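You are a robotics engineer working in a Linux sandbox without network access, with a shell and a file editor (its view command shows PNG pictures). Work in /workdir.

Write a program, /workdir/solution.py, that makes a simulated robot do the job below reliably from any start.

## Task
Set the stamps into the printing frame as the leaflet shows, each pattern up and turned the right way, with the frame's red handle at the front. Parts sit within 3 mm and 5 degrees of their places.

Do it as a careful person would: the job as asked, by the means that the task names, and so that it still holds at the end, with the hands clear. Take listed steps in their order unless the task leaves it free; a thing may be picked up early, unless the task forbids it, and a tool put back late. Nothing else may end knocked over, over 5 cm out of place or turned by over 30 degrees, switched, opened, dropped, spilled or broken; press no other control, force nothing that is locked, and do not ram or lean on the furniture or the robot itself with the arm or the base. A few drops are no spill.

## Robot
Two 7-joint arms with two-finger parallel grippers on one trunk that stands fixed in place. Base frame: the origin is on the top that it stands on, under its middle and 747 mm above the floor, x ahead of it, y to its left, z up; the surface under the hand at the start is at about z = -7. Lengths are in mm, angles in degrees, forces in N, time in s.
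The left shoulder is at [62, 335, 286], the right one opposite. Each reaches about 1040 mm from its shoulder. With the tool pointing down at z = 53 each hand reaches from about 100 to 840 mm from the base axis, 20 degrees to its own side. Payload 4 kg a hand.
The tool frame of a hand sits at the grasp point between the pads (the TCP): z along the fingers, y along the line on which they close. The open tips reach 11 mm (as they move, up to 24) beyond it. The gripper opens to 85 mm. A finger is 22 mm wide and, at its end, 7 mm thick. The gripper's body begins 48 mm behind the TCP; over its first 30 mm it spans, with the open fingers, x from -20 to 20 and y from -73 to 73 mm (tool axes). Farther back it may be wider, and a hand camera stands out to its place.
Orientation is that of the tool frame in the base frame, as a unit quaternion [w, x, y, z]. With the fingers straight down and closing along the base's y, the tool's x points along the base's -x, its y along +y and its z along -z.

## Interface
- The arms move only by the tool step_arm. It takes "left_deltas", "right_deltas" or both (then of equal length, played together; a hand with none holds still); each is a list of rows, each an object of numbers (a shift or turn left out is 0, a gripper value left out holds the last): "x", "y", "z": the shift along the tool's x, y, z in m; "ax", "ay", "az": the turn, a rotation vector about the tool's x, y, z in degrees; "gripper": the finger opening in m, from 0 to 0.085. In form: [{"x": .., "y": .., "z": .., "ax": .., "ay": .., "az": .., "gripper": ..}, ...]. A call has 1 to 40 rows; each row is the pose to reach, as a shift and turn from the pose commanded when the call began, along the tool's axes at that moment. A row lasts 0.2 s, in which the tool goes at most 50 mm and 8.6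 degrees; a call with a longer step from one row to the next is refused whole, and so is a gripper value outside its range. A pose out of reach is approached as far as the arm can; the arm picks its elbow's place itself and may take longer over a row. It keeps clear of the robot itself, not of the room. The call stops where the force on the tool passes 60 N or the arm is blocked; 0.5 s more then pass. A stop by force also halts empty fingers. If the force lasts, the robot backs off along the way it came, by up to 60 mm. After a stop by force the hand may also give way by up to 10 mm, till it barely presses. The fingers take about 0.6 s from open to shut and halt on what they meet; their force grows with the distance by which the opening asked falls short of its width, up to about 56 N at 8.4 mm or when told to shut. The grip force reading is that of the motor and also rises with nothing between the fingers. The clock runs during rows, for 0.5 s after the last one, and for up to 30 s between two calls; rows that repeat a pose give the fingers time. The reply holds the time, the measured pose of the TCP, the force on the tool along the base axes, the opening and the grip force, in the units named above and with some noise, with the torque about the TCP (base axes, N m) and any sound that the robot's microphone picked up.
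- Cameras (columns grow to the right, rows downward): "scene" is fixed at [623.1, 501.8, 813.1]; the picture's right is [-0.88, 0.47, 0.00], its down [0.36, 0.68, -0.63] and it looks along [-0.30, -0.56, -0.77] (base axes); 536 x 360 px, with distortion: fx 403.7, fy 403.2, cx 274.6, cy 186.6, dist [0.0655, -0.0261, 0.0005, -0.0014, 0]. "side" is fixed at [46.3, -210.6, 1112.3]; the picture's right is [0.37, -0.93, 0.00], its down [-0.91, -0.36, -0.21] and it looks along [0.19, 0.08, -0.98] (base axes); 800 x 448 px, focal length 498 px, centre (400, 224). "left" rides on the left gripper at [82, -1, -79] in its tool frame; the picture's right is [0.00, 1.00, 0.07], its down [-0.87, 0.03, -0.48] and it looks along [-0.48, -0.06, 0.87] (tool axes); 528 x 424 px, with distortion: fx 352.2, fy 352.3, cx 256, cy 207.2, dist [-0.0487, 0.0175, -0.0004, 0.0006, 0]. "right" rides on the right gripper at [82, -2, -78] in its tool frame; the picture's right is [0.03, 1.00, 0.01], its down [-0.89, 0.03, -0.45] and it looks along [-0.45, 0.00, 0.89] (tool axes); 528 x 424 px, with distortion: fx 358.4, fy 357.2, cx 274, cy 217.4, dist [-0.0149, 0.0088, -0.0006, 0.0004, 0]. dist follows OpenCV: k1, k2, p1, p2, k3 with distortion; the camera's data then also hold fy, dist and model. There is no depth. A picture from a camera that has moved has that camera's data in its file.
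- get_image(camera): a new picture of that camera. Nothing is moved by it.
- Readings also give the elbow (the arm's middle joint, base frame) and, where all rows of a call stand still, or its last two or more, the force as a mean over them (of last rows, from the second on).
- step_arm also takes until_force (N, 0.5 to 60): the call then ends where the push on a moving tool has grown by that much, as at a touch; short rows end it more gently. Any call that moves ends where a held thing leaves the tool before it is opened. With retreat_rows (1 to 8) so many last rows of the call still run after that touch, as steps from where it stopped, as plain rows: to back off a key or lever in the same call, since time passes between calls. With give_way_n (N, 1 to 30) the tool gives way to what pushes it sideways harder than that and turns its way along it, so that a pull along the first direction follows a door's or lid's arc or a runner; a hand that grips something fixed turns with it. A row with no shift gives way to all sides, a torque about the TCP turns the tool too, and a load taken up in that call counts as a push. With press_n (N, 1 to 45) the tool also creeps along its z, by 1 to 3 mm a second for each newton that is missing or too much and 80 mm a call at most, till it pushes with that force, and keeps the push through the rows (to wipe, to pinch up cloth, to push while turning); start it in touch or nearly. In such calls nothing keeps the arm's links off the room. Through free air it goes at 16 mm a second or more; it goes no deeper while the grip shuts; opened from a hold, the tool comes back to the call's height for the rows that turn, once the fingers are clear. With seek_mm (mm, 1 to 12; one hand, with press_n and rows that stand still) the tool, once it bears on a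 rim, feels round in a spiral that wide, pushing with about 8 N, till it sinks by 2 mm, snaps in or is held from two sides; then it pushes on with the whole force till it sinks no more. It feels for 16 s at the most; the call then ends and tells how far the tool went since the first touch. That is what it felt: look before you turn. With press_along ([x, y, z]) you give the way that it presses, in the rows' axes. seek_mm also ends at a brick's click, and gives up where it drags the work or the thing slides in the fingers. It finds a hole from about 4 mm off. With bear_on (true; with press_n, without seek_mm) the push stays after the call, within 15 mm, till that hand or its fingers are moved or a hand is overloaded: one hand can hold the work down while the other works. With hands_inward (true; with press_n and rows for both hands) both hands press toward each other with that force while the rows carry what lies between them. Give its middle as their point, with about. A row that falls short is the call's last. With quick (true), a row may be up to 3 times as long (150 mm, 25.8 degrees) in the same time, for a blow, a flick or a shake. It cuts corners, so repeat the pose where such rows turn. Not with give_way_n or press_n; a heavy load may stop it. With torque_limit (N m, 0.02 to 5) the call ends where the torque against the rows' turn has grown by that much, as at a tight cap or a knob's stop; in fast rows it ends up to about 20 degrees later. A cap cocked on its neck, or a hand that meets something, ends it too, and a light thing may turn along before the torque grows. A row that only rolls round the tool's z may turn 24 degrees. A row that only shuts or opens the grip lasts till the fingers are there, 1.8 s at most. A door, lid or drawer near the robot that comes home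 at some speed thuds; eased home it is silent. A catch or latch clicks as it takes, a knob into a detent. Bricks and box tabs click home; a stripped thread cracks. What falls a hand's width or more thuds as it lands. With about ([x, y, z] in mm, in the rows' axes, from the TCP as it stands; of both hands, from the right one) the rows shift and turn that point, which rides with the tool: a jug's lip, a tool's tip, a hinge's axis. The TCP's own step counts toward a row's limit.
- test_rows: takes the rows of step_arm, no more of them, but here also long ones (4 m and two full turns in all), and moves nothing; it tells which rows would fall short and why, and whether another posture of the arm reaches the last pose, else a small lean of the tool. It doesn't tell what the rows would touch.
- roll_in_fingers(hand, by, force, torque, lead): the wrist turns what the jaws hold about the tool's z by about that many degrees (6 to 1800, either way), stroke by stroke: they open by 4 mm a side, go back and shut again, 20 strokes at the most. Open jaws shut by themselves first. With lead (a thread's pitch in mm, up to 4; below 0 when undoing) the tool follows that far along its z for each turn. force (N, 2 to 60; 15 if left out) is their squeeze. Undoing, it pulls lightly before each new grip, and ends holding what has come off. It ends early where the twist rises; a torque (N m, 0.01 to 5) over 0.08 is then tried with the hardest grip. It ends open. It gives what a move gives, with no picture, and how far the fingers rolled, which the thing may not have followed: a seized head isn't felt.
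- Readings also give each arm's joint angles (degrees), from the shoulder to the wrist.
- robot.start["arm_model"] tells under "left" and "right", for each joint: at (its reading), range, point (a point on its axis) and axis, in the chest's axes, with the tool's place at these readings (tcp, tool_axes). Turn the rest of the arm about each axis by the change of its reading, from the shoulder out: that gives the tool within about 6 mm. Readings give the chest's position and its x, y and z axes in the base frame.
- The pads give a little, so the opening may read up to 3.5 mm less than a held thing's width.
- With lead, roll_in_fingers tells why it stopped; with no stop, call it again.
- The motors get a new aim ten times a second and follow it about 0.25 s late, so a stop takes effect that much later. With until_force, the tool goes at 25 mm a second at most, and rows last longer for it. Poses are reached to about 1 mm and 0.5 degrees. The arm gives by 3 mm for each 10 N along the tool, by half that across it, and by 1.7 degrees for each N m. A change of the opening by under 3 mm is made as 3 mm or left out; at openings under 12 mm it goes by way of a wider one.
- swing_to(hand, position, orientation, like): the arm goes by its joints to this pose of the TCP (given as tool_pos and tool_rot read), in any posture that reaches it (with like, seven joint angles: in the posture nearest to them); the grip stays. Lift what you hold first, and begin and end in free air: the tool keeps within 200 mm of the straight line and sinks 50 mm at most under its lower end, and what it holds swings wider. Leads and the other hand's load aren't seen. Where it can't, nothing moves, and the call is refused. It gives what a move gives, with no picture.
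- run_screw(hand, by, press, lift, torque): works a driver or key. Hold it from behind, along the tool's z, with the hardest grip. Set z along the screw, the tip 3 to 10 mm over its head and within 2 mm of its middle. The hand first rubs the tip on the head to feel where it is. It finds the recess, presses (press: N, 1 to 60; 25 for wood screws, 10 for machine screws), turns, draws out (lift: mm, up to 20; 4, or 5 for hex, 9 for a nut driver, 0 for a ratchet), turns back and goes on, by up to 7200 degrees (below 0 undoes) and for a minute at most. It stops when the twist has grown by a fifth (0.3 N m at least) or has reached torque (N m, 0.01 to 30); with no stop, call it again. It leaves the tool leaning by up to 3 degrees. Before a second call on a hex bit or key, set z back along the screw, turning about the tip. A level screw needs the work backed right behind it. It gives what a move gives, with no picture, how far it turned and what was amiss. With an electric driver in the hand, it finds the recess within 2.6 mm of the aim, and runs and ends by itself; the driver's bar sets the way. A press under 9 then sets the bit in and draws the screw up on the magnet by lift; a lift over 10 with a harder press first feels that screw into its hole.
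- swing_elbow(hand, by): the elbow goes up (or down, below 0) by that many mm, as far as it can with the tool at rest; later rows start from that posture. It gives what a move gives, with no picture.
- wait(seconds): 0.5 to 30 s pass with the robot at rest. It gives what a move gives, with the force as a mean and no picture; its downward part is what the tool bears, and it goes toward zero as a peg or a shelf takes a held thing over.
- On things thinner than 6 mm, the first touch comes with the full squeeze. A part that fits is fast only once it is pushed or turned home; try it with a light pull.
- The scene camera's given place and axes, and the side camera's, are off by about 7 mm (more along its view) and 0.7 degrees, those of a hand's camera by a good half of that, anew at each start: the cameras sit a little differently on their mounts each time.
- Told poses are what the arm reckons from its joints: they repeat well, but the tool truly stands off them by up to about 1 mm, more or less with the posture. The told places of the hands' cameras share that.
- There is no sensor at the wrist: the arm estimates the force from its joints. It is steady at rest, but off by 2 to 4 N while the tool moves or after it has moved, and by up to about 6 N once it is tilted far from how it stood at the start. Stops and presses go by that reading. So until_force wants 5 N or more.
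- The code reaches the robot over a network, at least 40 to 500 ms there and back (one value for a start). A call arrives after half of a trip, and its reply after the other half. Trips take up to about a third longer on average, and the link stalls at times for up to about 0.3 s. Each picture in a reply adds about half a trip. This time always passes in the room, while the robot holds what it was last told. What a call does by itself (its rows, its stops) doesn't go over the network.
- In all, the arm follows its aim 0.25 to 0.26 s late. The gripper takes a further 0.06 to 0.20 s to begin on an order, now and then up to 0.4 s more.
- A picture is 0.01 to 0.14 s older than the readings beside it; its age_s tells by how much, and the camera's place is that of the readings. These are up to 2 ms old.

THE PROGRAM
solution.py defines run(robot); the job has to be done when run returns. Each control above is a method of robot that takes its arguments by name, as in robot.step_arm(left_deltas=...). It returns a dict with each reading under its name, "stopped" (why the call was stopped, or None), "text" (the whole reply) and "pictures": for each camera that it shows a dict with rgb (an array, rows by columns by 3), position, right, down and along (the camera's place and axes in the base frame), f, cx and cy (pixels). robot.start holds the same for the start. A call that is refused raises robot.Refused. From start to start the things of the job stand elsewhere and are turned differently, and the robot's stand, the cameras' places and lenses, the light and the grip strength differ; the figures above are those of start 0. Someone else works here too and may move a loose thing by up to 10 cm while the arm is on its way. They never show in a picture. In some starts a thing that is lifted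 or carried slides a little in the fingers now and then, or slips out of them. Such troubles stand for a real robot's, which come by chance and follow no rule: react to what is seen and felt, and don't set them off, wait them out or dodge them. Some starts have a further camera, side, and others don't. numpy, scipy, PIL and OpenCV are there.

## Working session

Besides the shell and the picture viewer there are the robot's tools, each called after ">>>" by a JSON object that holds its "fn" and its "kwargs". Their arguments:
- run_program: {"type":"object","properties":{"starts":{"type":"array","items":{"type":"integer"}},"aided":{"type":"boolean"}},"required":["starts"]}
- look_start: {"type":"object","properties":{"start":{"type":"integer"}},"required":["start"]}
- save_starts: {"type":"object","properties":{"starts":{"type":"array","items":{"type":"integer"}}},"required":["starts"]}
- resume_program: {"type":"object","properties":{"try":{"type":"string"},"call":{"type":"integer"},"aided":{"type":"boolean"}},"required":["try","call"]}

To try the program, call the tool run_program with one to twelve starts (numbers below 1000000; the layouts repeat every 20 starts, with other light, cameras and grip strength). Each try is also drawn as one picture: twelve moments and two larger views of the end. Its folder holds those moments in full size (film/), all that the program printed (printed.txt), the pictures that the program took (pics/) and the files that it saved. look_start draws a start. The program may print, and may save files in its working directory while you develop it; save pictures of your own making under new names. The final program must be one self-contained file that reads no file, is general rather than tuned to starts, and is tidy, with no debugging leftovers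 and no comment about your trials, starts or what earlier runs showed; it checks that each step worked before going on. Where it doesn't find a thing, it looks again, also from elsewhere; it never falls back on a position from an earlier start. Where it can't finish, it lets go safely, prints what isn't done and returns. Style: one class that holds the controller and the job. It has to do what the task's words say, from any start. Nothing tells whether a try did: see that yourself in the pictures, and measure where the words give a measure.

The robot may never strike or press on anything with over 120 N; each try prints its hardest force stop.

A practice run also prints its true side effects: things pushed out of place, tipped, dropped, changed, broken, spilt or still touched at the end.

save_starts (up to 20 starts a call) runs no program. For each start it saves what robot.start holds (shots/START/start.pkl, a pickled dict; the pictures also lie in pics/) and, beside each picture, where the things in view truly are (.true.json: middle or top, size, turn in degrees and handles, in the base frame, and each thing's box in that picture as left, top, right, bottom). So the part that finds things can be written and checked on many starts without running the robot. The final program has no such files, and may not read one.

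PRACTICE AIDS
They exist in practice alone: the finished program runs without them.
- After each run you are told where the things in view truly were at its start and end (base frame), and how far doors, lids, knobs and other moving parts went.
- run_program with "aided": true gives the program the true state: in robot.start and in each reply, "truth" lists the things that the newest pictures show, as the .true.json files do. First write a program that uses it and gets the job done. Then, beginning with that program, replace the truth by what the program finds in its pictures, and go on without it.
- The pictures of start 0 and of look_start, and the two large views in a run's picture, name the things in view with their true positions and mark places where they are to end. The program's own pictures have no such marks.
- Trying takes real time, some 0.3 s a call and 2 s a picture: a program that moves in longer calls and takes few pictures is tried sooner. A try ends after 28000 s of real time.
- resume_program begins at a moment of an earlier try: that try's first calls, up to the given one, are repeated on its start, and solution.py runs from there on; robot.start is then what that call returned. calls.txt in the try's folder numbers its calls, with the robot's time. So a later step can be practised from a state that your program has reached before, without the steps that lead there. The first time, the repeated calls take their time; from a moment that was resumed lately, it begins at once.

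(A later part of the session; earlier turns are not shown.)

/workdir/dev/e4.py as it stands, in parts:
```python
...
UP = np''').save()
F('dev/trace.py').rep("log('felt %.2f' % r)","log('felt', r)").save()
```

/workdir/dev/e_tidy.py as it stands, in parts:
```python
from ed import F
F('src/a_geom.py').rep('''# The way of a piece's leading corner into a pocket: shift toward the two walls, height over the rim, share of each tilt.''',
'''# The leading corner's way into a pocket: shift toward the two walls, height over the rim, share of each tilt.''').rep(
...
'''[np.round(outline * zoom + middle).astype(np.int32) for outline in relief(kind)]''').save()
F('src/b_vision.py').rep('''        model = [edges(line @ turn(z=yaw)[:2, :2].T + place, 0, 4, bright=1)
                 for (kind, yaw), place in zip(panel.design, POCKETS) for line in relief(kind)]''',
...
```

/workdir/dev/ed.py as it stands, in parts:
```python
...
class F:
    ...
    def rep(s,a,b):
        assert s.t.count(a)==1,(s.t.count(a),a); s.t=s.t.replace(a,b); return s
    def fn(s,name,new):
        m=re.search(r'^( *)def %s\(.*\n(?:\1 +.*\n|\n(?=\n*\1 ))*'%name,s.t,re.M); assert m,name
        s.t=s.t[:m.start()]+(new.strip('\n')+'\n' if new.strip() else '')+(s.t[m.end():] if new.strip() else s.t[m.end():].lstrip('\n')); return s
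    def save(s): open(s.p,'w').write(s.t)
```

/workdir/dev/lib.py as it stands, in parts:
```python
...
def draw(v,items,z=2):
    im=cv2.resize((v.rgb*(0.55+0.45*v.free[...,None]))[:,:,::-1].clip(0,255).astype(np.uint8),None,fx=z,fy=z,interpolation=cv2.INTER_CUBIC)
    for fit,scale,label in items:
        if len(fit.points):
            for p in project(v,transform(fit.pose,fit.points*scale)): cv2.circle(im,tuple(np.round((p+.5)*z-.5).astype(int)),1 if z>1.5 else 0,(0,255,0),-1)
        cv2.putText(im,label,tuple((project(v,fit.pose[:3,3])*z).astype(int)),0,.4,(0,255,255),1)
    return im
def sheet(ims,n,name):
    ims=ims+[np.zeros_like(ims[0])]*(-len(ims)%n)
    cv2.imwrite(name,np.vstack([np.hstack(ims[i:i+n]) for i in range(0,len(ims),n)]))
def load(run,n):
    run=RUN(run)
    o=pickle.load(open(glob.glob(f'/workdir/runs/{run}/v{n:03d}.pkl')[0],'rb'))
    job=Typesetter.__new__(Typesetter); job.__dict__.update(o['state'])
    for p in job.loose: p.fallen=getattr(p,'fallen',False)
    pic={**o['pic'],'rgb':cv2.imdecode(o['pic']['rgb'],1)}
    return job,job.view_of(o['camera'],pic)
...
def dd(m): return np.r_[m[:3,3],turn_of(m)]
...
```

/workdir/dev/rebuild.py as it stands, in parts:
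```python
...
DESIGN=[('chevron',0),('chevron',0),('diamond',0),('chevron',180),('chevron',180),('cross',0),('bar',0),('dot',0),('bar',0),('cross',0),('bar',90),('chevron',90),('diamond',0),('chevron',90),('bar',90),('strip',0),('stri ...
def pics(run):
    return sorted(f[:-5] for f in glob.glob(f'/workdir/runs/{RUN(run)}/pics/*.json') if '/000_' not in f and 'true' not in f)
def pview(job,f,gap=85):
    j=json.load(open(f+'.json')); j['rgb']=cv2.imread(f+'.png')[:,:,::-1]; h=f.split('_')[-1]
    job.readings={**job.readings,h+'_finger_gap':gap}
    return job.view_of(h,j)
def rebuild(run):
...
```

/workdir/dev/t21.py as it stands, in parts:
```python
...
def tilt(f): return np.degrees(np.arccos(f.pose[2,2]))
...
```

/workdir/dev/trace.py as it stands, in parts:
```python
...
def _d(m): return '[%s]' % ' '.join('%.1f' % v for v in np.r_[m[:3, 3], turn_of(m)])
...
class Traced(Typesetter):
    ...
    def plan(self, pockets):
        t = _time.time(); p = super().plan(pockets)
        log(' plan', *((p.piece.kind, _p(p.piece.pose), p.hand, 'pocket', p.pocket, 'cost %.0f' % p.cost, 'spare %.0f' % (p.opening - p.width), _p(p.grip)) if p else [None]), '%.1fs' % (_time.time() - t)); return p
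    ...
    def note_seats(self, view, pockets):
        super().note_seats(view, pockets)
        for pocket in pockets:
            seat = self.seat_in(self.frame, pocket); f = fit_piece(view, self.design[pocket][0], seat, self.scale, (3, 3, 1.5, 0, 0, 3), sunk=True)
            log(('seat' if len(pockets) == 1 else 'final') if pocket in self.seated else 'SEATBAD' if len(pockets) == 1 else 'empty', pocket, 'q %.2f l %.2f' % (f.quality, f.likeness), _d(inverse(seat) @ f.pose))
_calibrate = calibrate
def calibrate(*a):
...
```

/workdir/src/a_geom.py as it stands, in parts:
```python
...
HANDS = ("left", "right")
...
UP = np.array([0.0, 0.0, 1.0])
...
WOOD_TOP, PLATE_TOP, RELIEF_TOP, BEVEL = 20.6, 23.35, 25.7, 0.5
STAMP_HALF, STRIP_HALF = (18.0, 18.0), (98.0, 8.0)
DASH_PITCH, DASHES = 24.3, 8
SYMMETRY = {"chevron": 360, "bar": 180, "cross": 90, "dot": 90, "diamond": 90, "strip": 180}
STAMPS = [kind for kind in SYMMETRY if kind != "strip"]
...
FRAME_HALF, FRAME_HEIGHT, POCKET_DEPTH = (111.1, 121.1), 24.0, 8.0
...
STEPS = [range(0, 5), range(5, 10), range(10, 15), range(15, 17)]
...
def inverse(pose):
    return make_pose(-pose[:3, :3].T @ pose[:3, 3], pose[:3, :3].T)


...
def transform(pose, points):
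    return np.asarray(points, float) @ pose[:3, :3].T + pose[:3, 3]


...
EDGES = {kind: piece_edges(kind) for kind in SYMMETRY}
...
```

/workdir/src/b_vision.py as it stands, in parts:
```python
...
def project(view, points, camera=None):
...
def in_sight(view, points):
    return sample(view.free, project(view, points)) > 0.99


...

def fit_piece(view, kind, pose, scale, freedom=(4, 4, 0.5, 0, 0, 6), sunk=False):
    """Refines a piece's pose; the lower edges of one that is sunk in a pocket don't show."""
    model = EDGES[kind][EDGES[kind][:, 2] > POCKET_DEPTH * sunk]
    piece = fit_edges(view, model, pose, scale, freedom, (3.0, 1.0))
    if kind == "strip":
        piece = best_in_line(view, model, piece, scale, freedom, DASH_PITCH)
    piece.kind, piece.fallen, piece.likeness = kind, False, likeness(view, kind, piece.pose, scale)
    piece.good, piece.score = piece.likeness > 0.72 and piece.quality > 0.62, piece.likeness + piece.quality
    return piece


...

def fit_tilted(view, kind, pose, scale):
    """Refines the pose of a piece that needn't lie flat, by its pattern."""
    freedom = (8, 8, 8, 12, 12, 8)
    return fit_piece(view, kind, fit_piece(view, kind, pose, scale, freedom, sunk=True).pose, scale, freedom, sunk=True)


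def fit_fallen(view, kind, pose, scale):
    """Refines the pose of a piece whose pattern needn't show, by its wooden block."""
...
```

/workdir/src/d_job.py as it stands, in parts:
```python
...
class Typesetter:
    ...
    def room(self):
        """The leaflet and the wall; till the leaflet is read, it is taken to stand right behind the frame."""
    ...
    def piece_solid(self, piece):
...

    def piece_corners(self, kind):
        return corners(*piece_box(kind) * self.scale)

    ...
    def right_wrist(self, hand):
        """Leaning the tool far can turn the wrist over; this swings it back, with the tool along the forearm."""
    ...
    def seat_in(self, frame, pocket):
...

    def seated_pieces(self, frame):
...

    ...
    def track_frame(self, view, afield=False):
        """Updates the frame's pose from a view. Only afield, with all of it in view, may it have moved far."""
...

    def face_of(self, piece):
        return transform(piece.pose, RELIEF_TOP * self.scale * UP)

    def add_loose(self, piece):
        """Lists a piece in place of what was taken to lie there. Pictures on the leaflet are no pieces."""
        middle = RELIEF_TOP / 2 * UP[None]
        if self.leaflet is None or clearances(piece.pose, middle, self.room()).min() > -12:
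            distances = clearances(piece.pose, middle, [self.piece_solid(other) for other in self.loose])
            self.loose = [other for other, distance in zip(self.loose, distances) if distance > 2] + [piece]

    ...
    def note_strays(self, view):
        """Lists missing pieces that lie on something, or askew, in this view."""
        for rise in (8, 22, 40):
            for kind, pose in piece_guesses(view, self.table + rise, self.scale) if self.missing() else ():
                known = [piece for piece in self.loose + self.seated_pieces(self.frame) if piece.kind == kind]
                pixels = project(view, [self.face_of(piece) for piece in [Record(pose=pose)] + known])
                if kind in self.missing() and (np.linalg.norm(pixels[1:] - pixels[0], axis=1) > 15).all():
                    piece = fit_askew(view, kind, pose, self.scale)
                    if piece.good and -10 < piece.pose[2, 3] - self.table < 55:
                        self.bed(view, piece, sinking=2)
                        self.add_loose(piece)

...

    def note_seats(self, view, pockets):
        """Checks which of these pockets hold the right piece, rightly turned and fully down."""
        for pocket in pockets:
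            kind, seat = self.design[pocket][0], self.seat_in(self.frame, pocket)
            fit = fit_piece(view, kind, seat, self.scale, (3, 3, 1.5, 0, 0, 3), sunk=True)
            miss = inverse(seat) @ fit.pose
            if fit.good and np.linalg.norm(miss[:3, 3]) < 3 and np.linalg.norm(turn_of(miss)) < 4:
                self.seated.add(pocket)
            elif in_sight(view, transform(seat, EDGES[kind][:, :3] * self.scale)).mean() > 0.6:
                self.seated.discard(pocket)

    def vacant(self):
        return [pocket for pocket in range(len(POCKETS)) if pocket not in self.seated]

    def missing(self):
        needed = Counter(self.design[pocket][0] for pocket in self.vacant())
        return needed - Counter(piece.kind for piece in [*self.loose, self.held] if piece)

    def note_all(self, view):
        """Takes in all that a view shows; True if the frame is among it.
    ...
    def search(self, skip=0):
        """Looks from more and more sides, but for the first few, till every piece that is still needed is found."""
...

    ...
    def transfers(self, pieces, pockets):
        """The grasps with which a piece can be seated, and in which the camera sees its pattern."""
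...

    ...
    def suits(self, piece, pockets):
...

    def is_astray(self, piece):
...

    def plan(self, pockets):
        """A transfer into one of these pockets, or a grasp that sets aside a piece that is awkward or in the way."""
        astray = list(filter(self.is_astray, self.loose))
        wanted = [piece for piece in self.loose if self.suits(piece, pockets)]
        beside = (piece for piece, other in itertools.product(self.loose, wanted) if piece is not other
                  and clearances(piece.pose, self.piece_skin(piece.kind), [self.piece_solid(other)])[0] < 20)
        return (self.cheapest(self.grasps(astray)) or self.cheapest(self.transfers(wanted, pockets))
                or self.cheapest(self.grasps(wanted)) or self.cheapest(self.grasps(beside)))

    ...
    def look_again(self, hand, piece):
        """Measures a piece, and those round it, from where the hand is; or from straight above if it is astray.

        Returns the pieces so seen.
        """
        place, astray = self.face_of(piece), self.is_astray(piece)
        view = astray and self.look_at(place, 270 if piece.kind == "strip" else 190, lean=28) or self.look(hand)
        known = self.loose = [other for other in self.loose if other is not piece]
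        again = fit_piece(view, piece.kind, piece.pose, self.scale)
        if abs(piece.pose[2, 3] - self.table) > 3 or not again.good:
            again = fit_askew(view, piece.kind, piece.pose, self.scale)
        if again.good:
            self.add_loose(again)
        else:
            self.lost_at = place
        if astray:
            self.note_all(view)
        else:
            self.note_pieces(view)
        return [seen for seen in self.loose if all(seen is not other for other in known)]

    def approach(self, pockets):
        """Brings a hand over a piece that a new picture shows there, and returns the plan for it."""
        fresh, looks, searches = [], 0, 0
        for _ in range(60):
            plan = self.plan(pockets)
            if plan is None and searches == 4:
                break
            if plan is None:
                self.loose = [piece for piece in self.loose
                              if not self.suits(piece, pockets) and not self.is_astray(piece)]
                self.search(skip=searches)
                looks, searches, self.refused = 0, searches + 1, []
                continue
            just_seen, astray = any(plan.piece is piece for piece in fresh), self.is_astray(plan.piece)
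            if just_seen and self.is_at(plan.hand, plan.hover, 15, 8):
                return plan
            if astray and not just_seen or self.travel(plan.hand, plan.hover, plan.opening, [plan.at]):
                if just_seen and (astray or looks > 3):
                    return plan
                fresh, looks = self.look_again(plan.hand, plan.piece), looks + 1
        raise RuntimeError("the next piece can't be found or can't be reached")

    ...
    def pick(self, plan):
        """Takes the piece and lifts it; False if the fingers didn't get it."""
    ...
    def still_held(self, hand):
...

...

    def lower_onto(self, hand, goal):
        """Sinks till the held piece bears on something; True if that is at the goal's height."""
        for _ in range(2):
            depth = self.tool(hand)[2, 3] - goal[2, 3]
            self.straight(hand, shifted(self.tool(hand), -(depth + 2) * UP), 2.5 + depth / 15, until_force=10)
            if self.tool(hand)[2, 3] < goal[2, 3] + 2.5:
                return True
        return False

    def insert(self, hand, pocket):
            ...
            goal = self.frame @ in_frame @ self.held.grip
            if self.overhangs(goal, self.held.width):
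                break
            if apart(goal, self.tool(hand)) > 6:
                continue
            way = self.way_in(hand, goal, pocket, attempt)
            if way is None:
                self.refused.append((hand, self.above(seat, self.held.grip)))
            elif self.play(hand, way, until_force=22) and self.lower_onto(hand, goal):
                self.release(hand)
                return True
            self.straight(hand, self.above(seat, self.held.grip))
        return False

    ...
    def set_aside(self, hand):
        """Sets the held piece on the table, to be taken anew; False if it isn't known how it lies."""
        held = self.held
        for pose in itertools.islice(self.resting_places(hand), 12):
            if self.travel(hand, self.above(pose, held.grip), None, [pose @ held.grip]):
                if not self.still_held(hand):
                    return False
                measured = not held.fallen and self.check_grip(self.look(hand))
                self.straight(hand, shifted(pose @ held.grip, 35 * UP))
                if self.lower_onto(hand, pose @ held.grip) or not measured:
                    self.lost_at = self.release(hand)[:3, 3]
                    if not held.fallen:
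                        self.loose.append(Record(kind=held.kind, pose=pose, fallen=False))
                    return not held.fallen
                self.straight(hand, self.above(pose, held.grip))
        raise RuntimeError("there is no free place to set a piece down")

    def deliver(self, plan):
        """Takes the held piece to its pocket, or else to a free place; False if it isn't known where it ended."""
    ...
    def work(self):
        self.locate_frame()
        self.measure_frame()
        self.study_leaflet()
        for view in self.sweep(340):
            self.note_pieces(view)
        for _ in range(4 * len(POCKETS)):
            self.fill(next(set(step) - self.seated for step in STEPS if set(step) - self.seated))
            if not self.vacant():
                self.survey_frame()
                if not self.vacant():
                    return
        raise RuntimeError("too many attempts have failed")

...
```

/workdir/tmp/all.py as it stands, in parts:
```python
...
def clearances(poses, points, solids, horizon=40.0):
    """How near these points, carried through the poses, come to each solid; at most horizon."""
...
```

```bash
cd /workdir && sed -n 272,282p src/d_job.py; cat dev/t_seat3.py; cat dev/rebuild.py; cat dev/mkresume.py; cat dev/ed.py; cat dev/lib.py; cat dev/show.sh; ls; ls tries 2>/dev/null | tail -20
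```

```text
        return fit if fit.quality > 0.65 and len(fit.points) > 80 else None

    def track_frame(self, view, afield=False):
        """Updates the frame's pose from a view. Only afield, with all of it in view, may it have moved far."""
        top, yaw = self.table + FRAME_HEIGHT * self.scale, heading(self.frame[:, 0])
        poses = [make_pose((*self.frame[:2, 3], top), turn(z=yaw))]
        for guess in frame_guesses(view, top, self.scale)[::2] if afield else ():
            poses.append(make_pose(guess[:3, 3], turn(z=yaw + wrap(heading(guess[:, 0]) - yaw, 90))))
        fits = filter(None, [self.fit_frame(view, pose) for pose in poses])
        fit = max(fits, key=lambda fit: fit.quality, default=None)
        moved = fit and apart(fit.pose, self.frame) > 10
from rebuild import *
import re, multiprocessing as mp
VAR=[(POCKET_DEPTH,1.5,0),(PLATE_TOP,1.5,0),(PLATE_TOP,1.5,1.5),(PLATE_TOP,-1,0),(PLATE_TOP,-1,1),(PLATE_TOP,-1,2)]
def fits(job,v,p):
    kind=DESIGN[p][0]; seat0=job.seat_in(job.frame,p); out=[]
    face=transform(seat0,25*UP); sight=v.camera[:3,3]-face
    t=(0,2.3*(-1)**p) if kind=='strip' else [(12,0),(-12,0),(0,12),(0,-12)][p%4]
    for above,z,tl in VAR:
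      if z<0: z=(240/np.linalg.norm(sight))**2; tl*=z
      for seat in (seat0,shifted(seat0,-8*sight/sight[2]),seat0@inverse(make_pose(4*UP,turn(*t)))):
        m=EDGES[kind][EDGES[kind][:,2]>above]; fr=(3,3,z,tl*(kind!='strip'),tl,3)
        f=fit_edges(v,m,seat,job.scale,fr,(3.,1.))
        miss=inverse(seat)@f.pose; c=job.piece_corners(kind)[1::2]
        out.append([f.quality,likeness(v,kind,f.pose,job.scale),np.linalg.norm(transform(miss,c)-c,axis=1).max(),kind=='strip'])
    return out
def one(run):
    res=[]
    if run.startswith('25'):
        job=rebuild(run); job.seated=set(range(17)); v=pview(job,pics(run)[-4 if '10019' in run else -1]); job.track_frame(v,True)
        return [(run,'far',p,fits(job,v,p)) for p in range(17)]
    n=None
    for l in open(f'/workdir/runs/{RUN(run)}/log.txt'):
        w=l.split()
        if w[:1]==['look']: n=int(w[1]); job=None
        if w[:1] in(['seat'],['final']):
            if job is None:
                job,v=load(run,n); job.home=job.frame; job.seated.add(int(w[1])); job.track_frame(v,w[0]=='final')
            res.append((run,'near' if w[0]=='seat' else 'far',int(w[1]),fits(job,v,int(w[1]))))
    return res
runs=['22.%d'%s for s in (23,25,26,27,28,29,30,31,32,34)]+['25.%d'%s for s in (1000,2001,3002,4004,5013,6015,7016,8017,9018,10019,11007,12008)]
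R=sum(mp.Pool(4).map(one,runs),[])

pickle.dump(R,open('../tmp/seat3.pkl','wb'))
for k in('near','far'):
  S=[r for r in R if r[1]==k]; A0=np.array([r[3] for r in S]).reshape(len(S),len(VAR),3,4)
  for st in (0,1):
    A=A0[A0[:,0,0,3]==st]; print(k,'strip' if st else 'stamp')
    for i,var in enumerate(VAR):
        B=A[:,i]; print('  ',var,'qmin %.2f miss'%B[:,0,0].min(),np.percentile(B[:,0,2],[50,99,100]),'pass',((B[...,0]>(.62 if i==0 else .8))&(B[...,1]>.72)&(B[...,2]<3)).mean(0))
from lib import *
import os
DESIGN=[('chevron',0),('chevron',0),('diamond',0),('chevron',180),('chevron',180),('cross',0),('bar',0),('dot',0),('bar',0),('cross',0),('bar',90),('chevron',90),('diamond',0),('chevron',90),('bar',90),('strip',0),('strip',0)]
def pics(run):
    return sorted(f[:-5] for f in glob.glob(f'/workdir/runs/{RUN(run)}/pics/*.json') if '/000_' not in f and 'true' not in f)
def pview(job,f,gap=85):
    j=json.load(open(f+'.json')); j['rgb']=cv2.imread(f+'.png')[:,:,::-1]; h=f.split('_')[-1]
    job.readings={**job.readings,h+'_finger_gap':gap}
    return job.view_of(h,j)
def rebuild(run):
    s=run.split('.')[1]
    job=Typesetter(Record(start=pickle.load(open(f'/workdir/shots/{s}/start.pkl','rb'))))
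    cache=f'/workdir/tmp/rb_{run}.pkl'
    if os.path.exists(cache): job.__dict__.update(pickle.load(open(cache,'rb'))); return job
    P=pics(run); k=max([i+1 for i,f in enumerate(P) if f.endswith(("scene","side"))],default=0); views=[pview(job,f) for f in P[k:][:4 if int(s)%20==2 else 8]]
    job.sight_frame(views[-2:])
    for d in (8,2): job.adopt(calibrate(job.sightings(views,d),job.scale,job.table,12),views)
    job.design=DESIGN
    pickle.dump({k:v for k,v in vars(job).items() if k not in('robot','readings')},open(cache,'wb'))
    return job
if __name__=='__main__':
    job=rebuild('25.10019'); job.seated=set(range(17)); print(job.table,job.scale,job.frame[:3,3])
    for f in pics('25.10019')[-4:]:
        v=pview(job,f); print(f[-8:],job.track_frame(v,True),job.frame[:3,3])
        for p in range(17):
            seat=job.seat_in(job.frame,p); ft=fit_piece(v,DESIGN[p][0],seat,job.scale,(3,3,1.5,0,0,3),sunk=True)
            if p in (5,9) or f[-8:-5]=='404': print('  ',p,DESIGN[p][0],'q %.2f l %.2f'%(ft.quality,ft.likeness),dd(inverse(seat)@ft.pose))
"""usage: mkresume.py RUN.START LOOK extra.py -> builds solution.py that resumes with the state of that look; prints the call"""
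import sys,base64,os; sys.path.insert(0,'/workdir/dev')
from lib import *
o=pickle.load(open(glob.glob(f'/workdir/runs/{RUN(sys.argv[1])}/v{int(sys.argv[2]):03d}.pkl')[0],'rb'))
b=base64.b64encode(pickle.dumps(o['state'])).decode()
open('/workdir/tmp/extra.py','w').write(f'''
import base64 as _b64
def restore(robot):
    job = Traced.__new__(Traced); job.__dict__.update(_pickle.loads(_b64.b64decode("{b}")))
    job.robot = _Count(robot); job.robot.n = job.calls; job.readings = robot.wait(seconds=0.5); job.robot.n += 1
    return job
'''+open(sys.argv[3]).read())
os.system('/workdir/build.sh tmp/extra.py'); print('call',o['state']['calls'])
import re
class F:
    def __init__(s,p): s.p='/workdir/'+p; s.t=open(s.p).read()
    def rep(s,a,b):
        assert s.t.count(a)==1,(s.t.count(a),a); s.t=s.t.replace(a,b); return s
    def fn(s,name,new):
        m=re.search(r'^( *)def %s\(.*\n(?:\1 +.*\n|\n(?=\n*\1 ))*'%name,s.t,re.M); assert m,name
        s.t=s.t[:m.start()]+(new.strip('\n')+'\n' if new.strip() else '')+(s.t[m.end():] if new.strip() else s.t[m.end():].lstrip('\n')); return s
    def save(s): open(s.p,'w').write(s.t)
import pickle,json,glob,time,sys
src=''.join(open(f).read() for f in sorted(glob.glob('/workdir/src/*.py')))
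exec(compile(src,'/workdir/tmp/all.py','exec')); open('/workdir/tmp/all.py','w').write(src)
np.set_printoptions(precision=2,suppress=True,linewidth=170)
def quatR(q): return Rotation.from_quat([q[1],q[2],q[3],q[0]]).as_matrix()
def startview(s,h):
    d=pickle.load(open(f'/workdir/shots/{s}/start.pkl','rb'))
    v=make_view(d['pictures'][h]); tool=make_pose(d[h+'_tool_pos'],quatR(d[h+'_tool_rot']))
    return v,inverse(tool)@v.told
def loadview(f,s,gap=85):
    o=pickle.load(open(f,'rb')); h=list(o['pictures'])[0]
    v=make_view(o['pictures'][h]); v.hand=h; v.mount=startview(s,h)[1]; v.tool=v.told@inverse(v.mount)
    if 'last' in o: gap=o['last'][h+'_finger_gap']
    return hiding(v,[transform(v.tool,corners(*b)) for b in hand_boxes(gap)[:6]],8)
def draw(v,items,z=2):
    im=cv2.resize((v.rgb*(0.55+0.45*v.free[...,None]))[:,:,::-1].clip(0,255).astype(np.uint8),None,fx=z,fy=z,interpolation=cv2.INTER_CUBIC)
    for fit,scale,label in items:
        if len(fit.points):
            for p in project(v,transform(fit.pose,fit.points*scale)): cv2.circle(im,tuple(np.round((p+.5)*z-.5).astype(int)),1 if z>1.5 else 0,(0,255,0),-1)
        cv2.putText(im,label,tuple((project(v,fit.pose[:3,3])*z).astype(int)),0,.4,(0,255,255),1)
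    return im
def sheet(ims,n,name):
    ims=ims+[np.zeros_like(ims[0])]*(-len(ims)%n)
    cv2.imwrite(name,np.vstack([np.hstack(ims[i:i+n]) for i in range(0,len(ims),n)]))
def load(run,n):
    run=RUN(run)
    o=pickle.load(open(glob.glob(f'/workdir/runs/{run}/v{n:03d}.pkl')[0],'rb'))
    job=Typesetter.__new__(Typesetter); job.__dict__.update(o['state'])
    for p in job.loose: p.fallen=getattr(p,'fallen',False)
    pic={**o['pic'],'rgb':cv2.imdecode(o['pic']['rgb'],1)}
    return job,job.view_of(o['camera'],pic)
def count(run): return len(glob.glob(f'/workdir/runs/{RUN(run)}/v*.pkl'))
def dd(m): return np.r_[m[:3,3],turn_of(m)]
def RUN(r):
    r=str(r).split('.'); return '%03d_start%s'%(int(r[0]),r[1] if len(r)>1 else '*')
#!/bin/sh
# usage: show.sh run start pattern [width]
grep -nE "$3" /workdir/runs/$(printf %03d $1)_start$2/log.txt | sed -e "s/{'until_force': \([0-9]*\)}/uf\1/" -e 's/array//g' -e 's/the force on the tool changed.*/touch/' -e 's/(1 is at the shoulder)//' -e 's/hand would fall short//' -e 's/: row [0-9, ]*(/ (/' -e 's/  */ /g' | cut -c1-${4:-190}
build.sh
dev
mont.py
pics
runs
shots
solution.py
src
start0
tmp
```

```bash
cd /workdir/dev && cp -r ../src ../tmp/src_v1 && cat > e40.py <<'EOF'
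from ed import F
v=F('src/b_vision.py')
v.rep('''freedom=(4, 4, 0.5, 0, 0, 6), sunk=False):
    """Refines a piece's pose; the lower edges of one that is sunk in a pocket don't show."""
    model = EDGES[kind][EDGES[kind][:, 2] > POCKET_DEPTH * sunk]''','''freedom=(4, 4, 0.5, 0, 0, 6), above=0.0):
    """Refines a piece's pose by those of its edges that lie above this height on it."""
    model = EDGES[kind][EDGES[kind][:, 2] > above]''')
v.fn('fit_tilted','''
def fit_tilted(view, kind, pose, scale):
    """Refines the pose of a piece that needn't lie flat and may be sunk in a pocket."""
    freedom = (8, 8, 8, 12, 12, 8)
    rough = fit_piece(view, kind, pose, scale, freedom, POCKET_DEPTH)
    return fit_piece(view, kind, rough.pose, scale, freedom, POCKET_DEPTH)
''')
v.save()
j=F('src/d_job.py')
j.fn('add_loose','''
    def forget_at(self, pose):
        """Strikes from the list of loose pieces what was taken to lie in the place of a piece at this pose."""
        distances = clearances(pose, PIECE_MIDDLE, [self.piece_solid(piece) for piece in self.loose])
        self.loose = [piece for piece, distance in zip(self.loose, distances) if distance > 2]

    def add_loose(self, piece):
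        """Lists a piece, unless it is a picture on the leaflet."""
        if self.leaflet is None or clearances(piece.pose, PIECE_MIDDLE, self.room()).min() > -12:
            self.forget_at(piece.pose)
            self.loose.append(piece)
''')
j.fn('note_seats','''
    def note_seats(self, view, pockets):
        """Checks by the patterns which of these pockets hold the right piece, rightly turned and fully down.

        The nearer the camera, the more it is trusted about a piece's height and tilt.
        """
        for pocket in pockets:
            kind, seat = self.design[pocket][0], self.seat_in(self.frame, pocket)
            trust = (240 / np.linalg.norm(view.camera[:3, 3] - self.face_of(seat))) ** 2
            fit = fit_piece(view, kind, seat, self.scale, (3, 3, trust, trust * (kind != "strip"), trust, 3), PLATE_TOP)
            top, present = self.piece_corners(kind)[1::2], fit.good and fit.quality > 0.8
            if present and np.linalg.norm(transform(fit.pose, top) - transform(seat, top), axis=1).max() < 3:
                self.seated.add(pocket)
                self.forget_at(seat)
            elif present or in_sight(view, transform(seat, EDGES[kind][:, :3] * self.scale)).mean() > 0.6:
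                self.seated.discard(pocket)
                if present:
                    self.add_loose(max(fit_tilted(view, kind, fit.pose, self.scale), fit, key=lambda fit: fit.good))
''')
j.rep('''    def face_of(self, piece):
        return transform(piece.pose, RELIEF_TOP * self.scale * UP)''','''    def face_of(self, pose):
        return transform(pose, RELIEF_TOP * self.scale * UP)''')
j.rep('''                known = [piece for piece in self.loose + self.seated_pieces(self.frame) if piece.kind == kind]
                pixels = project(view, [self.face_of(piece) for piece in [Record(pose=pose)] + known])''','''                known = [piece.pose for piece in self.loose + self.seated_pieces(self.frame) if piece.kind == kind]
                pixels = project(view, [self.face_of(other) for other in [pose] + known])''')
j.rep('self.face_of(piece), self.is_astray','self.face_of(piece.pose), self.is_astray')
j.rep('''    def missing(self):''','''    def due(self):
        """The vacant pockets of the leaflet's first step that isn't complete."""
        return next(filter(None, (set(step) - self.seated for step in STEPS)), set())

    def missing(self):''')
j.fn('suits','''
    def is_due(self, piece):
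        return any(self.design[pocket][0] == piece.kind for pocket in self.due())
''')
j.rep('''    def plan(self, pockets):
        """A transfer into one of these pockets, or a grasp that sets aside a piece that is awkward or in the way."""
        astray = list(filter(self.is_astray, self.loose))
        wanted = [piece for piece in self.loose if self.suits(piece, pockets)]''','''    def plan(self):
        """A transfer into a pocket that is due, or a grasp that sets aside a piece that is awkward or in the way."""
        astray, wanted = list(filter(self.is_astray, self.loose)), list(filter(self.is_due, self.loose))''')
j.rep('self.transfers(wanted, pockets)','self.transfers(wanted, self.due())')
j.rep('''    def approach(self, pockets):
        """Brings a hand over a piece that a new picture shows there, and returns the plan for it."""
        fresh, looks, searches = [], 0, 0
        for _ in range(60):
            plan = self.plan(pockets)
''','''    def approach(self):
        """Brings a hand over a piece that a new picture shows there. Returns the plan for it; None if none is due."""
        fresh, looks, searches = [], 0, 0
        for _ in range(60):
            if not self.due():
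                return None
            plan = self.plan()
''')
j.rep('''                self.loose = [piece for piece in self.loose
                              if not self.suits(piece, pockets) and not self.is_astray(piece)]
''','''                self.loose = [piece for piece in self.loose if not self.is_due(piece) and not self.is_astray(piece)]
''')
j.fn('fill','''
    def fill(self):
        """One attempt to get a piece into a pocket that is due."""
        for hand in HANDS:
            self.right_wrist(hand)
        plan = self.approach()
        if plan and self.pick(plan) and not (self.still_held(plan.hand) and self.deliver(plan)):
            self.search()
''')
j.rep('self.fill(next(set(step) - self.seated for step in STEPS if set(step) - self.seated))','self.fill()')
j.rep('''    def lower_onto(self, hand, goal):
        """Sinks till the held piece bears on something; True if that is at the goal's height."""''','''    def lower_onto(self, hand, goal, tolerance):
        """Sinks till the held piece bears on something; True if that is at the goal's height."""''')
j.rep('goal[2, 3] + 2.5:','goal[2, 3] + tolerance:')
j.rep('self.lower_onto(hand, goal):','self.lower_onto(hand, goal, 0.8 + 0.4 * attempt):')
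j.rep('self.lower_onto(hand, pose @ held.grip) or','self.lower_onto(hand, pose @ held.grip, 2.5) or')
j.save()
g=F('src/a_geom.py')
g.rep('''DASH_PITCH, DASHES = 24.3, 8
''','''PIECE_MIDDLE = np.array([[0.0, 0.0, RELIEF_TOP / 2]])
DASH_PITCH, DASHES = 24.3, 8
''').save()
t=F('dev/trace.py')
t.rep('def plan(self, pockets)','def plan(self)').rep('super().plan(pockets)','super().plan()')
t.rep("f = fit_piece(view, self.design[pocket][0], seat, self.scale, (3, 3, 1.5, 0, 0, 3), sunk=True)","kind = self.design[pocket][0]; z = (240 / np.linalg.norm(view.camera[:3, 3] - self.face_of(seat))) ** 2; f = fit_piece(view, kind, seat, self.scale, (3, 3, z, z * (kind != 'strip'), z, 3), PLATE_TOP); c = self.piece_corners(kind)[1::2]")
t.rep("_d(inverse(seat) @ f.pose))\n_cal","_d(inverse(seat) @ f.pose), 'miss %.1f' % np.linalg.norm(transform(f.pose, c) - transform(seat, c), axis=1).max())\n_cal")
t.save()
EOF
python e40.py && cat ins_stats.py && python ins_stats.py 19 20 21 22 23 2>&1 | tail -40
```

```text
import glob,re,sys,numpy as np
np.set_printoptions(precision=2,suppress=True,linewidth=170)
rows=[]
for f in sorted(sum([glob.glob(f'../runs/{int(r):03d}_start*/log.txt') for r in sys.argv[1:]],[])):
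    L=open(f).read().split('\n'); kind=None
    for i,l in enumerate(L):
        if l.startswith('pick '): kind=l.split()[1]
        if l.startswith('WAYIN'):
            B=[]
            for m in L[i+1:]:
                if m.startswith(('WAYIN','insert','INSERTFAIL')): break
                B.append(m)
            ok=m.startswith('insert'); j=i+len(B)+1
            P=[b for b in B if 'until_force' in b]
            if not P: continue
            num=lambda b:(np.array(re.search(r'\(([-\d. ]+)\|',b).group(1).split(),float),np.array(re.search(r'e \[([-\d. ]+)\]',b).group(1).split(),float))
            goal=num(P[0])[0][2]; sc=float([x for x in L if x.startswith('MEASURE ')][0].split('] ')[1].split()[1]); goal-=8*sc-4.5
            last=num(P[-1]); h=last[0][2]+last[1][2]-goal
            fr=[x.split('[')[1][:-1] for x in (B if not ok else L[j:j+4]) if 'frame q' in x]
            gr=[x.split('[')[1][:-1] for x in B if 'grip q' in x or 'SLID' in x]
            st=[x.split('[')[1][:-1] for x in L[j:j+5] if x.startswith(('seat','SEATBAD'))] if ok else []
            rows.append((f.split('/')[2],i,kind,ok,h,L[i-1].split('[')[-1][:-1],fr[:1],gr[:1],st[:1],num(P[0])[1]))
for st in (0,1):
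    R=[r for r in rows if (r[2]=='strip')==st]; H=[r[4] for r in R if r[3]]
    print('strip' if st else 'stamp',len(R),'ok',len(H),np.percentile(H,[0,1,10,50,90,99,100]))
    for r in R:
        if not r[3] or r[4]>0.9: print('  ',*r[:4],'%.1f'%r[4],'| before',r[5],'| after',*r[6],'| grip',*r[7],'| seat',*r[8])
   020_start7 3787 cross False 2.5 | before 2.7 -0.4 0.1 -0.0 0.2 -0.0 | after | grip | seat
   020_start7 3814 cross False 6.5 | before -0.5 -0.1 0.1 -0.0 -0.0 0.2 | after 0.1 0.1 -0.2 0.0 0.0 0.0 | grip 0.0 0.0 0.1 0.0 -0.0 0.0 | seat
   020_start7 3823 cross False 6.5 | before 0.1 0.1 -0.2 0.0 0.0 0.0 | after 0.0 0.0 0.0 -0.0 -0.0 0.0 | grip 0.0 -0.0 -0.0 -0.0 -0.0 0.0 | seat
   020_start7 3832 cross False 6.7 | before 0.0 0.0 0.0 -0.0 -0.0 0.0 | after -2.3 -0.2 0.2 -0.0 -0.1 -0.0 | grip 0.0 -0.0 -0.0 0.0 -0.0 -0.0 | seat
   020_start7 3861 cross False 4.2 | before 2.5 -0.2 -0.2 0.0 0.2 -0.0 | after | grip | seat
   020_start7 3888 cross False 5.5 | before -0.4 -0.1 -0.0 0.0 -0.1 0.2 | after 0.1 -0.2 0.1 -0.0 0.0 -0.0 | grip 0.0 -0.0 -0.0 -0.0 -0.0 -0.0 | seat
   020_start7 3897 cross False 5.4 | before 0.1 -0.2 0.1 -0.0 0.0 -0.0 | after 0.3 -0.2 -0.0 0.0 -0.0 0.1 | grip 0.0 0.1 0.1 0.0 -0.0 -0.0 | seat
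   020_start7 3906 cross False 5.4 | before 0.3 -0.2 -0.0 0.0 -0.0 0.1 | after -2.5 0.0 -0.1 -0.0 -0.1 -0.0 | grip -0.0 -0.0 -0.0 -0.0 0.0 0.0 | seat
   020_start7 3936 cross False 5.6 | before 2.6 0.0 -0.1 0.0 0.2 0.0 | after | grip | seat
   020_start7 3963 cross False 5.9 | before -0.2 -0.0 0.2 -0.0 -0.0 0.1 | after -0.1 -0.1 0.0 0.0 0.1 -0.0 | grip 0.0 0.0 -0.0 0.0 -0.0 -0.0 | seat
   020_start7 3972 cross False 5.5 | before -0.1 -0.1 0.0 0.0 0.1 -0.0 | after 0.2 -0.2 0.0 0.0 -0.0 0.1 | grip 0.0 0.0 -0.0 -0.0 -0.0 -0.0 | seat
   020_start7 3981 cross False 5.8 | before 0.2 -0.2 0.0 0.0 -0.0 0.1 | after -2.2 -0.2 -0.1 -0.0 -0.2 -0.0 | grip -0.0 0.0 0.0 0.0 0.0 -0.0 | seat
   020_start7 4011 cross False 5.4 | before 2.1 -0.1 0.2 0.0 0.2 -0.0 | after | grip | seat
   020_start7 4038 cross False 6.0 | before 0.0 -0.1 -0.3 0.0 -0.0 0.1 | after 0.0 0.2 -0.1 0.0 0.0 -0.0 | grip 0.0 -0.0 -0.0 0.1 -0.0 -0.0 | seat
   020_start7 4047 cross False 5.8 | before 0.0 0.2 -0.1 0.0 0.0 -0.0 | after -0.1 -0.4 0.1 -0.0 -0.0 0.0 | grip -0.0 -0.0 0.0 -0.0 -0.0 -0.0 | seat
   020_start7 4056 cross False 6.0 | before -0.1 -0.4 0.1 -0.0 -0.0 0.0 | after -2.3 -0.1 0.1 0.0 -0.2 -0.0 | grip 0.0 0.0 -0.0 0.0 -0.0 -0.0 | seat
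   020_start7 4086 cross False 5.6 | before 2.1 0.1 0.2 -0.0 0.2 -0.0 | after | grip | seat
   020_start7 4113 cross False 6.5 | before 0.2 0.1 -0.3 -0.0 -0.0 0.0 | after -0.2 0.1 0.0 0.0 0.0 0.1 | grip -0.0 -0.0 0.0 0.0 0.0 -0.0 | seat
   020_start7 4122 cross False 6.6 | before -0.2 0.1 0.0 0.0 0.0 0.1 | after 0.1 -0.3 -0.1 -0.0 -0.0 -0.0 | grip -0.0 0.0 0.0 0.0 0.0 -0.0 | seat
   020_start7 4131 cross False 6.6 | before 0.1 -0.3 -0.1 -0.0 -0.0 -0.0 | after -2.4 0.0 0.2 0.0 -0.1 -0.0 | grip -0.0 -0.0 -0.0 -0.0 0.0 -0.0 | seat
   020_start7 4160 cross False 6.4 | before 2.5 0.3 -0.1 0.0 0.2 0.0 | after | grip | seat
   020_start7 4187 cross True 1.6 | before 0.3 -0.2 0.2 -0.0 -0.0 -0.0 | after -0.6 -0.1 -0.3 -0.0 0.1 0.0 | grip | seat 0.1 0.6 0.1 0.0 -0.0 -0.0
   020_start7 4422 dot False 5.8 | before 0.5 -2.2 0.4 -0.1 -0.1 0.0 | after 0.0 0.1 -0.1 -0.0 0.1 -0.0 | grip -0.4 -0.0 -0.2 -0.0 0.3 0.0 | seat
   020_start7 4432 dot False 5.3 | before 0.0 0.1 -0.1 -0.0 0.1 -0.0 | after -0.0 -0.0 -0.0 -0.0 -0.0 -0.0 | grip -0.0 -0.0 0.0 -0.0 0.1 0.0 | seat
   020_start7 4441 dot False 5.4 | before -0.0 -0.0 -0.0 -0.0 -0.0 -0.0 | after 1.7 -0.2 -0.2 0.0 -0.1 0.0 | grip 0.3 -0.0 0.2 -0.0 -0.2 -0.0 | seat
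   020_start7 4469 dot False 5.3 | before -1.5 0.2 0.2 -0.0 0.0 -0.0 | after | grip | seat
   020_start7 4496 dot False 6.2 | before 0.1 0.1 -0.0 -0.1 -0.0 0.0 | after -0.1 -0.3 -0.2 0.1 0.0 0.0 | grip 0.0 0.0 -0.0 0.0 -0.1 0.0 | seat
   020_start7 4505 dot False 6.1 | before -0.1 -0.3 -0.2 0.1 0.0 0.0 | after -0.1 0.0 0.3 0.0 -0.0 -0.0 | grip 0.0 0.1 -0.0 0.1 -0.0 -0.0 | seat
   020_start7 4514 dot False 5.9 | before -0.1 0.0 0.3 0.0 -0.0 -0.0 | after 1.7 0.1 -0.3 0.0 -0.0 -0.0 | grip 0.0 -0.1 0.1 -0.1 -0.0 -0.0 | seat
   020_start7 4542 dot False 5.8 | before -1.7 -0.1 0.1 -0.0 0.0 0.0 | after | grip | seat
   022_start23 93 chevron False 6.0 | before 0.2 0.3 0.2 -0.0 0.0 0.1 | after -1.6 -1.9 -0.2 -0.1 0.1 0.7 | grip -0.0 0.0 0.0 0.0 0.1 -0.0 | seat
   022_start23 388 diamond True 2.4 | before -0.1 -0.1 0.1 0.1 -0.2 0.0 | after 0.2 -1.5 -0.2 -0.0 0.1 -0.1 | grip | seat 0.1 0.3 0.4 -0.0 -0.0 0.3
   022_start32 273 cross False 7.0 | before -0.2 -0.7 0.9 0.1 -0.2 -0.2 | after 0.2 0.6 -0.7 -0.1 -0.1 0.2 | grip -0.0 -0.0 -0.0 -0.0 0.0 -0.0 | seat
   022_start32 326 diamond False 6.6 | before -0.0 -0.1 0.1 -0.1 0.1 -0.1 | after -0.4 0.5 0.1 0.0 0.0 0.0 | grip -0.0 0.1 -0.1 0.0 0.0 -0.0 | seat
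strip 35 ok 33 [-1.49 -1.47 -1.15 -0.79  0.6   1.81  1.84]
   020_start3 962 strip True 1.8 | before -0.4 -0.0 0.3 0.0 -0.1 0.2 | after 0.0 -0.1 -0.2 0.0 0.0 -0.0 | grip | seat -0.1 -0.2 -0.8 -0.0 0.0 -0.0
   022_start23 537 strip False 5.4 | before -0.1 -0.1 0.4 -0.3 0.1 0.2 | after -1.2 0.1 0.0 0.0 -0.0 -0.5 | grip -0.1 -0.0 0.3 0.0 0.3 0.0 | seat
   022_start31 430 strip True 1.8 | before -0.6 -0.3 0.8 0.1 0.0 0.0 | after 0.2 0.1 -0.5 0.1 0.0 -0.1 | grip | seat 1.0 -0.2 -1.6 0.0 -0.0 0.0
   022_start31 452 strip False 6.2 | before -0.7 0.5 0.2 0.2 0.2 0.1 | after 0.3 0.0 -0.2 -0.0 0.0 -0.0 | grip -0.0 -0.0 0.1 -0.0 0.1 -0.1 | seat
   022_start34 452 strip True 1.6 | before -0.5 -0.8 0.4 0.1 0.0 -0.0 | after -0.1 0.1 0.1 0.1 -0.0 0.0 | grip | seat -0.3 0.1 -2.4 0.0 0.0 -0.0
```

```bash
cd /workdir/runs && sed -n 424,440p 022_start31/log.txt | cut -c1-230; echo; sed -n 446,462p 022_start34/log.txt | cut -c1-230; echo; sed -n 384,397p 022_start23/log.txt | cut -c1-230
```

```text
   play #330 t=554 r 2 (495.3 -149.2 33.0 | 86.1 t0) e [0.2 0.1 0.2 -0.0 -0.2 0.1] F [2.1, 0.7, -0.9] gap 16.0 j7 46.8   
   play #331 t=556 r 3 (495.0 -149.0 88.3 | 86.1 t0) e [-0.4 0.2 0.4 0.0 0.2 0.1] F [-1.4, 1.4, -0.5] gap 16.0 j7 49.0   
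pick strip
   play #333 t=559 r 12 (267.7 39.1 90.5 | 102.9 t0) e [1.1 0.5 -0.3 -0.0 -0.1 -0.1] F [-0.9, -0.1, 0.7] gap 16.0 j7 24.3   
  look 65 right #334
  grip q 0.97 l 0.89 [-0.2 0.2 -0.8 0.0 0.3 -0.0]
  frame q 1.00 n 192 [-0.6 -0.3 0.8 0.1 0.0 0.0]
WAYIN
   play #336 t=564 r 19 (266.5 40.0 54.7 | 103.0 t0) e [0.2 -0.2 1.9 0.2 0.2 0.3] F [0.5, -0.4, 3.8] gap 16.0 j7 20.5 {'until_force': 22}  
   play #337 t=566 r 3 (266.7 39.8 49.2 | 103.2 t0) e [0.2 -0.4 3.8 0.3 0.0 -0.3] F [1.3, -2.5, 3.1] gap 16.0 j7 20.4 {'until_force': 10} stopped in row 3 (right hand): the force on the tool changed by as much as was asked; the co
   play #338 t=568 r 2 (266.9 39.4 53.0 | 103.0 t1) e [-0.5 0.9 -0.3 -0.5 -0.1 0.0] F [0.2, 1.0, 0.4] gap 22.0 j7 20.2   
   play #339 t=569 r 2 (266.9 39.4 91.3 | 103.0 t1) e [-0.3 0.2 0.3 0.0 0.0 0.0] F [0.7, 0.1, -1.0] gap 22.0 j7 22.6   
insert 16 held False
  look 66 right #340
  frame q 0.99 n 247 [0.2 0.1 -0.5 0.1 0.0 -0.1]
seat 16 q 0.95 l 0.96 [1.0 -0.2 -1.6 0.0 -0.0 0.0]
 plan strip (383.1 349.8 -1.3 | 98.2 t0) right pocket 15 cost 29 spare 16 (-3.8 0.0 35.8 | 0.0 t12) 0.1s

   play #346 t=516 l 2 (355.0 -336.3 34.2 | -94.9 t12) e [0.1 -0.2 0.8 0.0 0.0 0.0] F [-0.3, -2.4, 0.1] gap 16.8 j7 50.0   
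   play #347 t=517 l 3 (356.2 -327.2 89.8 | -94.7 t12) e [-0.8 -0.0 -0.2 -0.1 0.1 0.2] F [0.2, -1.2, -0.8] gap 16.8 j7 49.4   
pick strip
   play #349 t=521 l 16 (187.8 12.9 91.9 | -106.8 t12) e [1.1 0.9 -0.7 0.0 -0.1 0.1] F [1.5, -0.3, 0.2] gap 16.8 j7 99.2   
  look 64 left #350
  grip q 0.97 l 0.92 [0.2 0.1 -0.8 -0.0 -0.4 0.2]
  frame q 0.95 n 200 [-0.5 -0.8 0.4 0.1 0.0 -0.0]
WAYIN
   play #352 t=527 l 19 (186.4 13.2 57.7 | -107.0 t12) e [0.6 0.5 0.1 -0.4 -0.1 0.2] F [0.5, -1.7, 0.8] gap 16.8 j7 125.4 {'until_force': 22}  
   play #353 t=528 l 3 (187.0 13.7 51.8 | -106.9 t13) e [0.2 0.2 3.6 -0.3 0.0 -0.2] F [-0.1, 3.7, 8.0] gap 16.8 j7 127.1 {'until_force': 10}  
   play #354 t=530 l 2 (187.2 13.9 55.4 | -107.1 t13) e [0.0 0.1 -0.1 0.2 -0.0 -0.0] F [-2.4, -2.0, -0.2] gap 23.2 j7 127.0   
   play #355 t=530 l 2 (187.2 13.9 92.6 | -107.1 t13) e [-0.3 -1.8 -3.3 0.7 -0.0 0.1] F [0.4, -2.3, 0.3] gap 23.2 j7 116.2   
insert 16 held False
  look 65 left #356
  frame q 0.98 n 242 [-0.1 0.1 0.1 0.1 -0.0 0.0]
seat 16 q 0.87 l 0.96 [-0.3 0.1 -2.4 0.0 0.0 -0.0]
 plan strip (458.6 201.2 -0.9 | 67.8 t0) left pocket 15 cost 24 spare 16 (0.0 0.0 34.3 | 0.0 t0) 0.2s

pick diamond
   play #303 t=478 l 16 (198.1 -80.3 86.9 | -83.8 t12) e [0.1 -0.5 -0.5 0.1 -0.1 -0.2] F [0.8, -2.9, -3.2] gap 33.3 j7 17.0   
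  look 53 left #304
  grip q 0.94 l 0.61 [0.0 0.1 -0.4 -0.0 0.6 -0.0]
  frame q 0.89 n 379 [-0.1 -0.1 0.1 0.1 -0.2 0.0]
WAYIN
   play #306 t=484 l 18 (197.1 -80.5 48.2 | -83.7 t11) e [0.0 -0.0 0.2 -0.4 -0.1 0.0] F [-0.2, -3.2, 0.4] gap 33.3 j7 17.3 {'until_force': 22}  
   play #307 t=485 l 2 (197.1 -80.5 43.4 | -83.7 t11) e [-0.1 -0.2 4.3 0.2 0.1 0.1] F [-0.9, -1.4, 9.7] gap 33.3 j7 17.1 {'until_force': 10}  
   play #308 t=487 l 2 (197.0 -80.7 47.7 | -83.6 t11) e [-0.5 -0.8 0.0 -0.1 -0.1 -0.0] F [0.7, -0.3, -0.1] gap 39.2 j7 17.0   
   play #309 t=488 l 2 (197.0 -80.7 87.3 | -83.6 t11) e [1.3 1.1 -3.6 -0.2 -0.1 -0.0] F [0.0, -3.4, -0.8] gap 39.2 j7 16.6   
insert 12 held False
  look 54 left #310
  frame q 0.89 n 410 [0.2 -1.5 -0.2 -0.0 0.1 -0.1]
seat 12 q 0.88 l 0.93 [0.1 0.3 0.4 -0.0 -0.0 0.3]
```

```bash
cd /workdir/dev && sed -i 's/0.8 + 0.4 \* attempt/1 + 0.3 * attempt/' ../src/d_job.py && cat > t41.py <<'EOF'
from rebuild import *
ims=[]
for run,n,p in (('22.31',66,16),('22.34',65,16),('22.23',54,12)):
    job,v=load(run,n); job.home=job.frame; job.seated.add(p); job.track_frame(v)
    seat=job.seat_in(job.frame,p); f=fit_tilted(v,DESIGN[p][0],seat,job.scale); job.note_seats(v,[p])
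    print(run,p in job.seated,f.quality,f.likeness,dd(inverse(seat)@f.pose)); ims.append(draw(v,[],1.5))
job=rebuild('25.12008'); job.seated=set(range(15))
for f in pics('25.12008')[-8:]:
    v=pview(job,f,22); print(f[-10:],job.track_frame(v))
    for p in (15,16):
        seat=job.seat_in(job.frame,p); ft=fit_tilted(v,'strip',seat,job.scale); job.loose=[]; job.note_seats(v,[p])
        print('   ',p,p in job.seated,'%.2f %.2f'%(ft.quality,ft.likeness),dd(inverse(seat)@ft.pose),[dd(inverse(seat)@l.pose) for l in job.loose])
    if '374' in f: ims.append(draw(v,[],1.5))
sheet(ims,2,'../tmp/a.png')
EOF
OMP_NUM_THREADS=1 python t41.py
```

```text
22.31 True 0.9683257918552036 0.9543078541755676 [ 1.43 -0.12 -2.31  0.07 -0.66  0.02]
22.34 True 0.8691588785046729 0.9629107713699341 [-0.45  0.55 -2.6   0.93  0.32 -0.02]
22.23 True 0.8125 0.8455153703689575 [-4.76 -0.24  0.03 -1.41  8.83  1.1 ]
s/396_left True
    15 False 0.82 0.00 [23.53  0.57 -0.17  4.87 -0.49 -0.06] []
    16 False 0.57 0.38 [ -3.58   0.33   7.42 -15.08   3.06  -0.53] []
/404_right False
    15 False 0.00 0.00 [0. 0. 0. 0. 0. 0.] []
    16 False 0.00 0.00 [0. 0. 0. 0. 0. 0.] []
/411_right True
    15 False 0.51 0.28 [ 28.28  -6.46   6.53 -18.63  -2.73  -0.4 ] []
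    16 False 0.00 0.00 [0. 0. 0. 0. 0. 0.] []
/417_right True
    15 False 0.91 0.94 [ 1.42  0.72  1.43  1.16 -1.85  0.05] [array([ 1.39,  0.71,  1.39,  1.15, -1.85,  0.05])]
    16 False 0.00 0.00 [0. 0. 0. 0. 0. 0.] []
/421_right False
    15 False 0.00 0.00 [0. 0. 0. 0. 0. 0.] []
    16 False 0.00 0.00 [0. 0. 0. 0. 0. 0.] []
/429_right True
    15 False 0.00 0.00 [0. 0. 0. 0. 0. 0.] []
    16 False 0.96 0.84 [ 0.88 -0.19 40.5   0.25 -1.54 -0.08] []
/435_right True
    15 False 0.00 0.00 [0. 0. 0. 0. 0. 0.] []
    16 True 0.96 0.95 [ 0.02  0.34 -0.41 -0.12  0.12 -0.06] []
/438_right True
    15 False 0.78 0.98 [ 2.07  2.63  1.79  3.59 -1.14  0.42] [array([ 2.07,  2.63,  1.77,  3.58, -1.13,  0.42])]
    16 True 0.99 0.97 [-0.04  1.57 -0.19  2.38  0.1  -0.07] []
```

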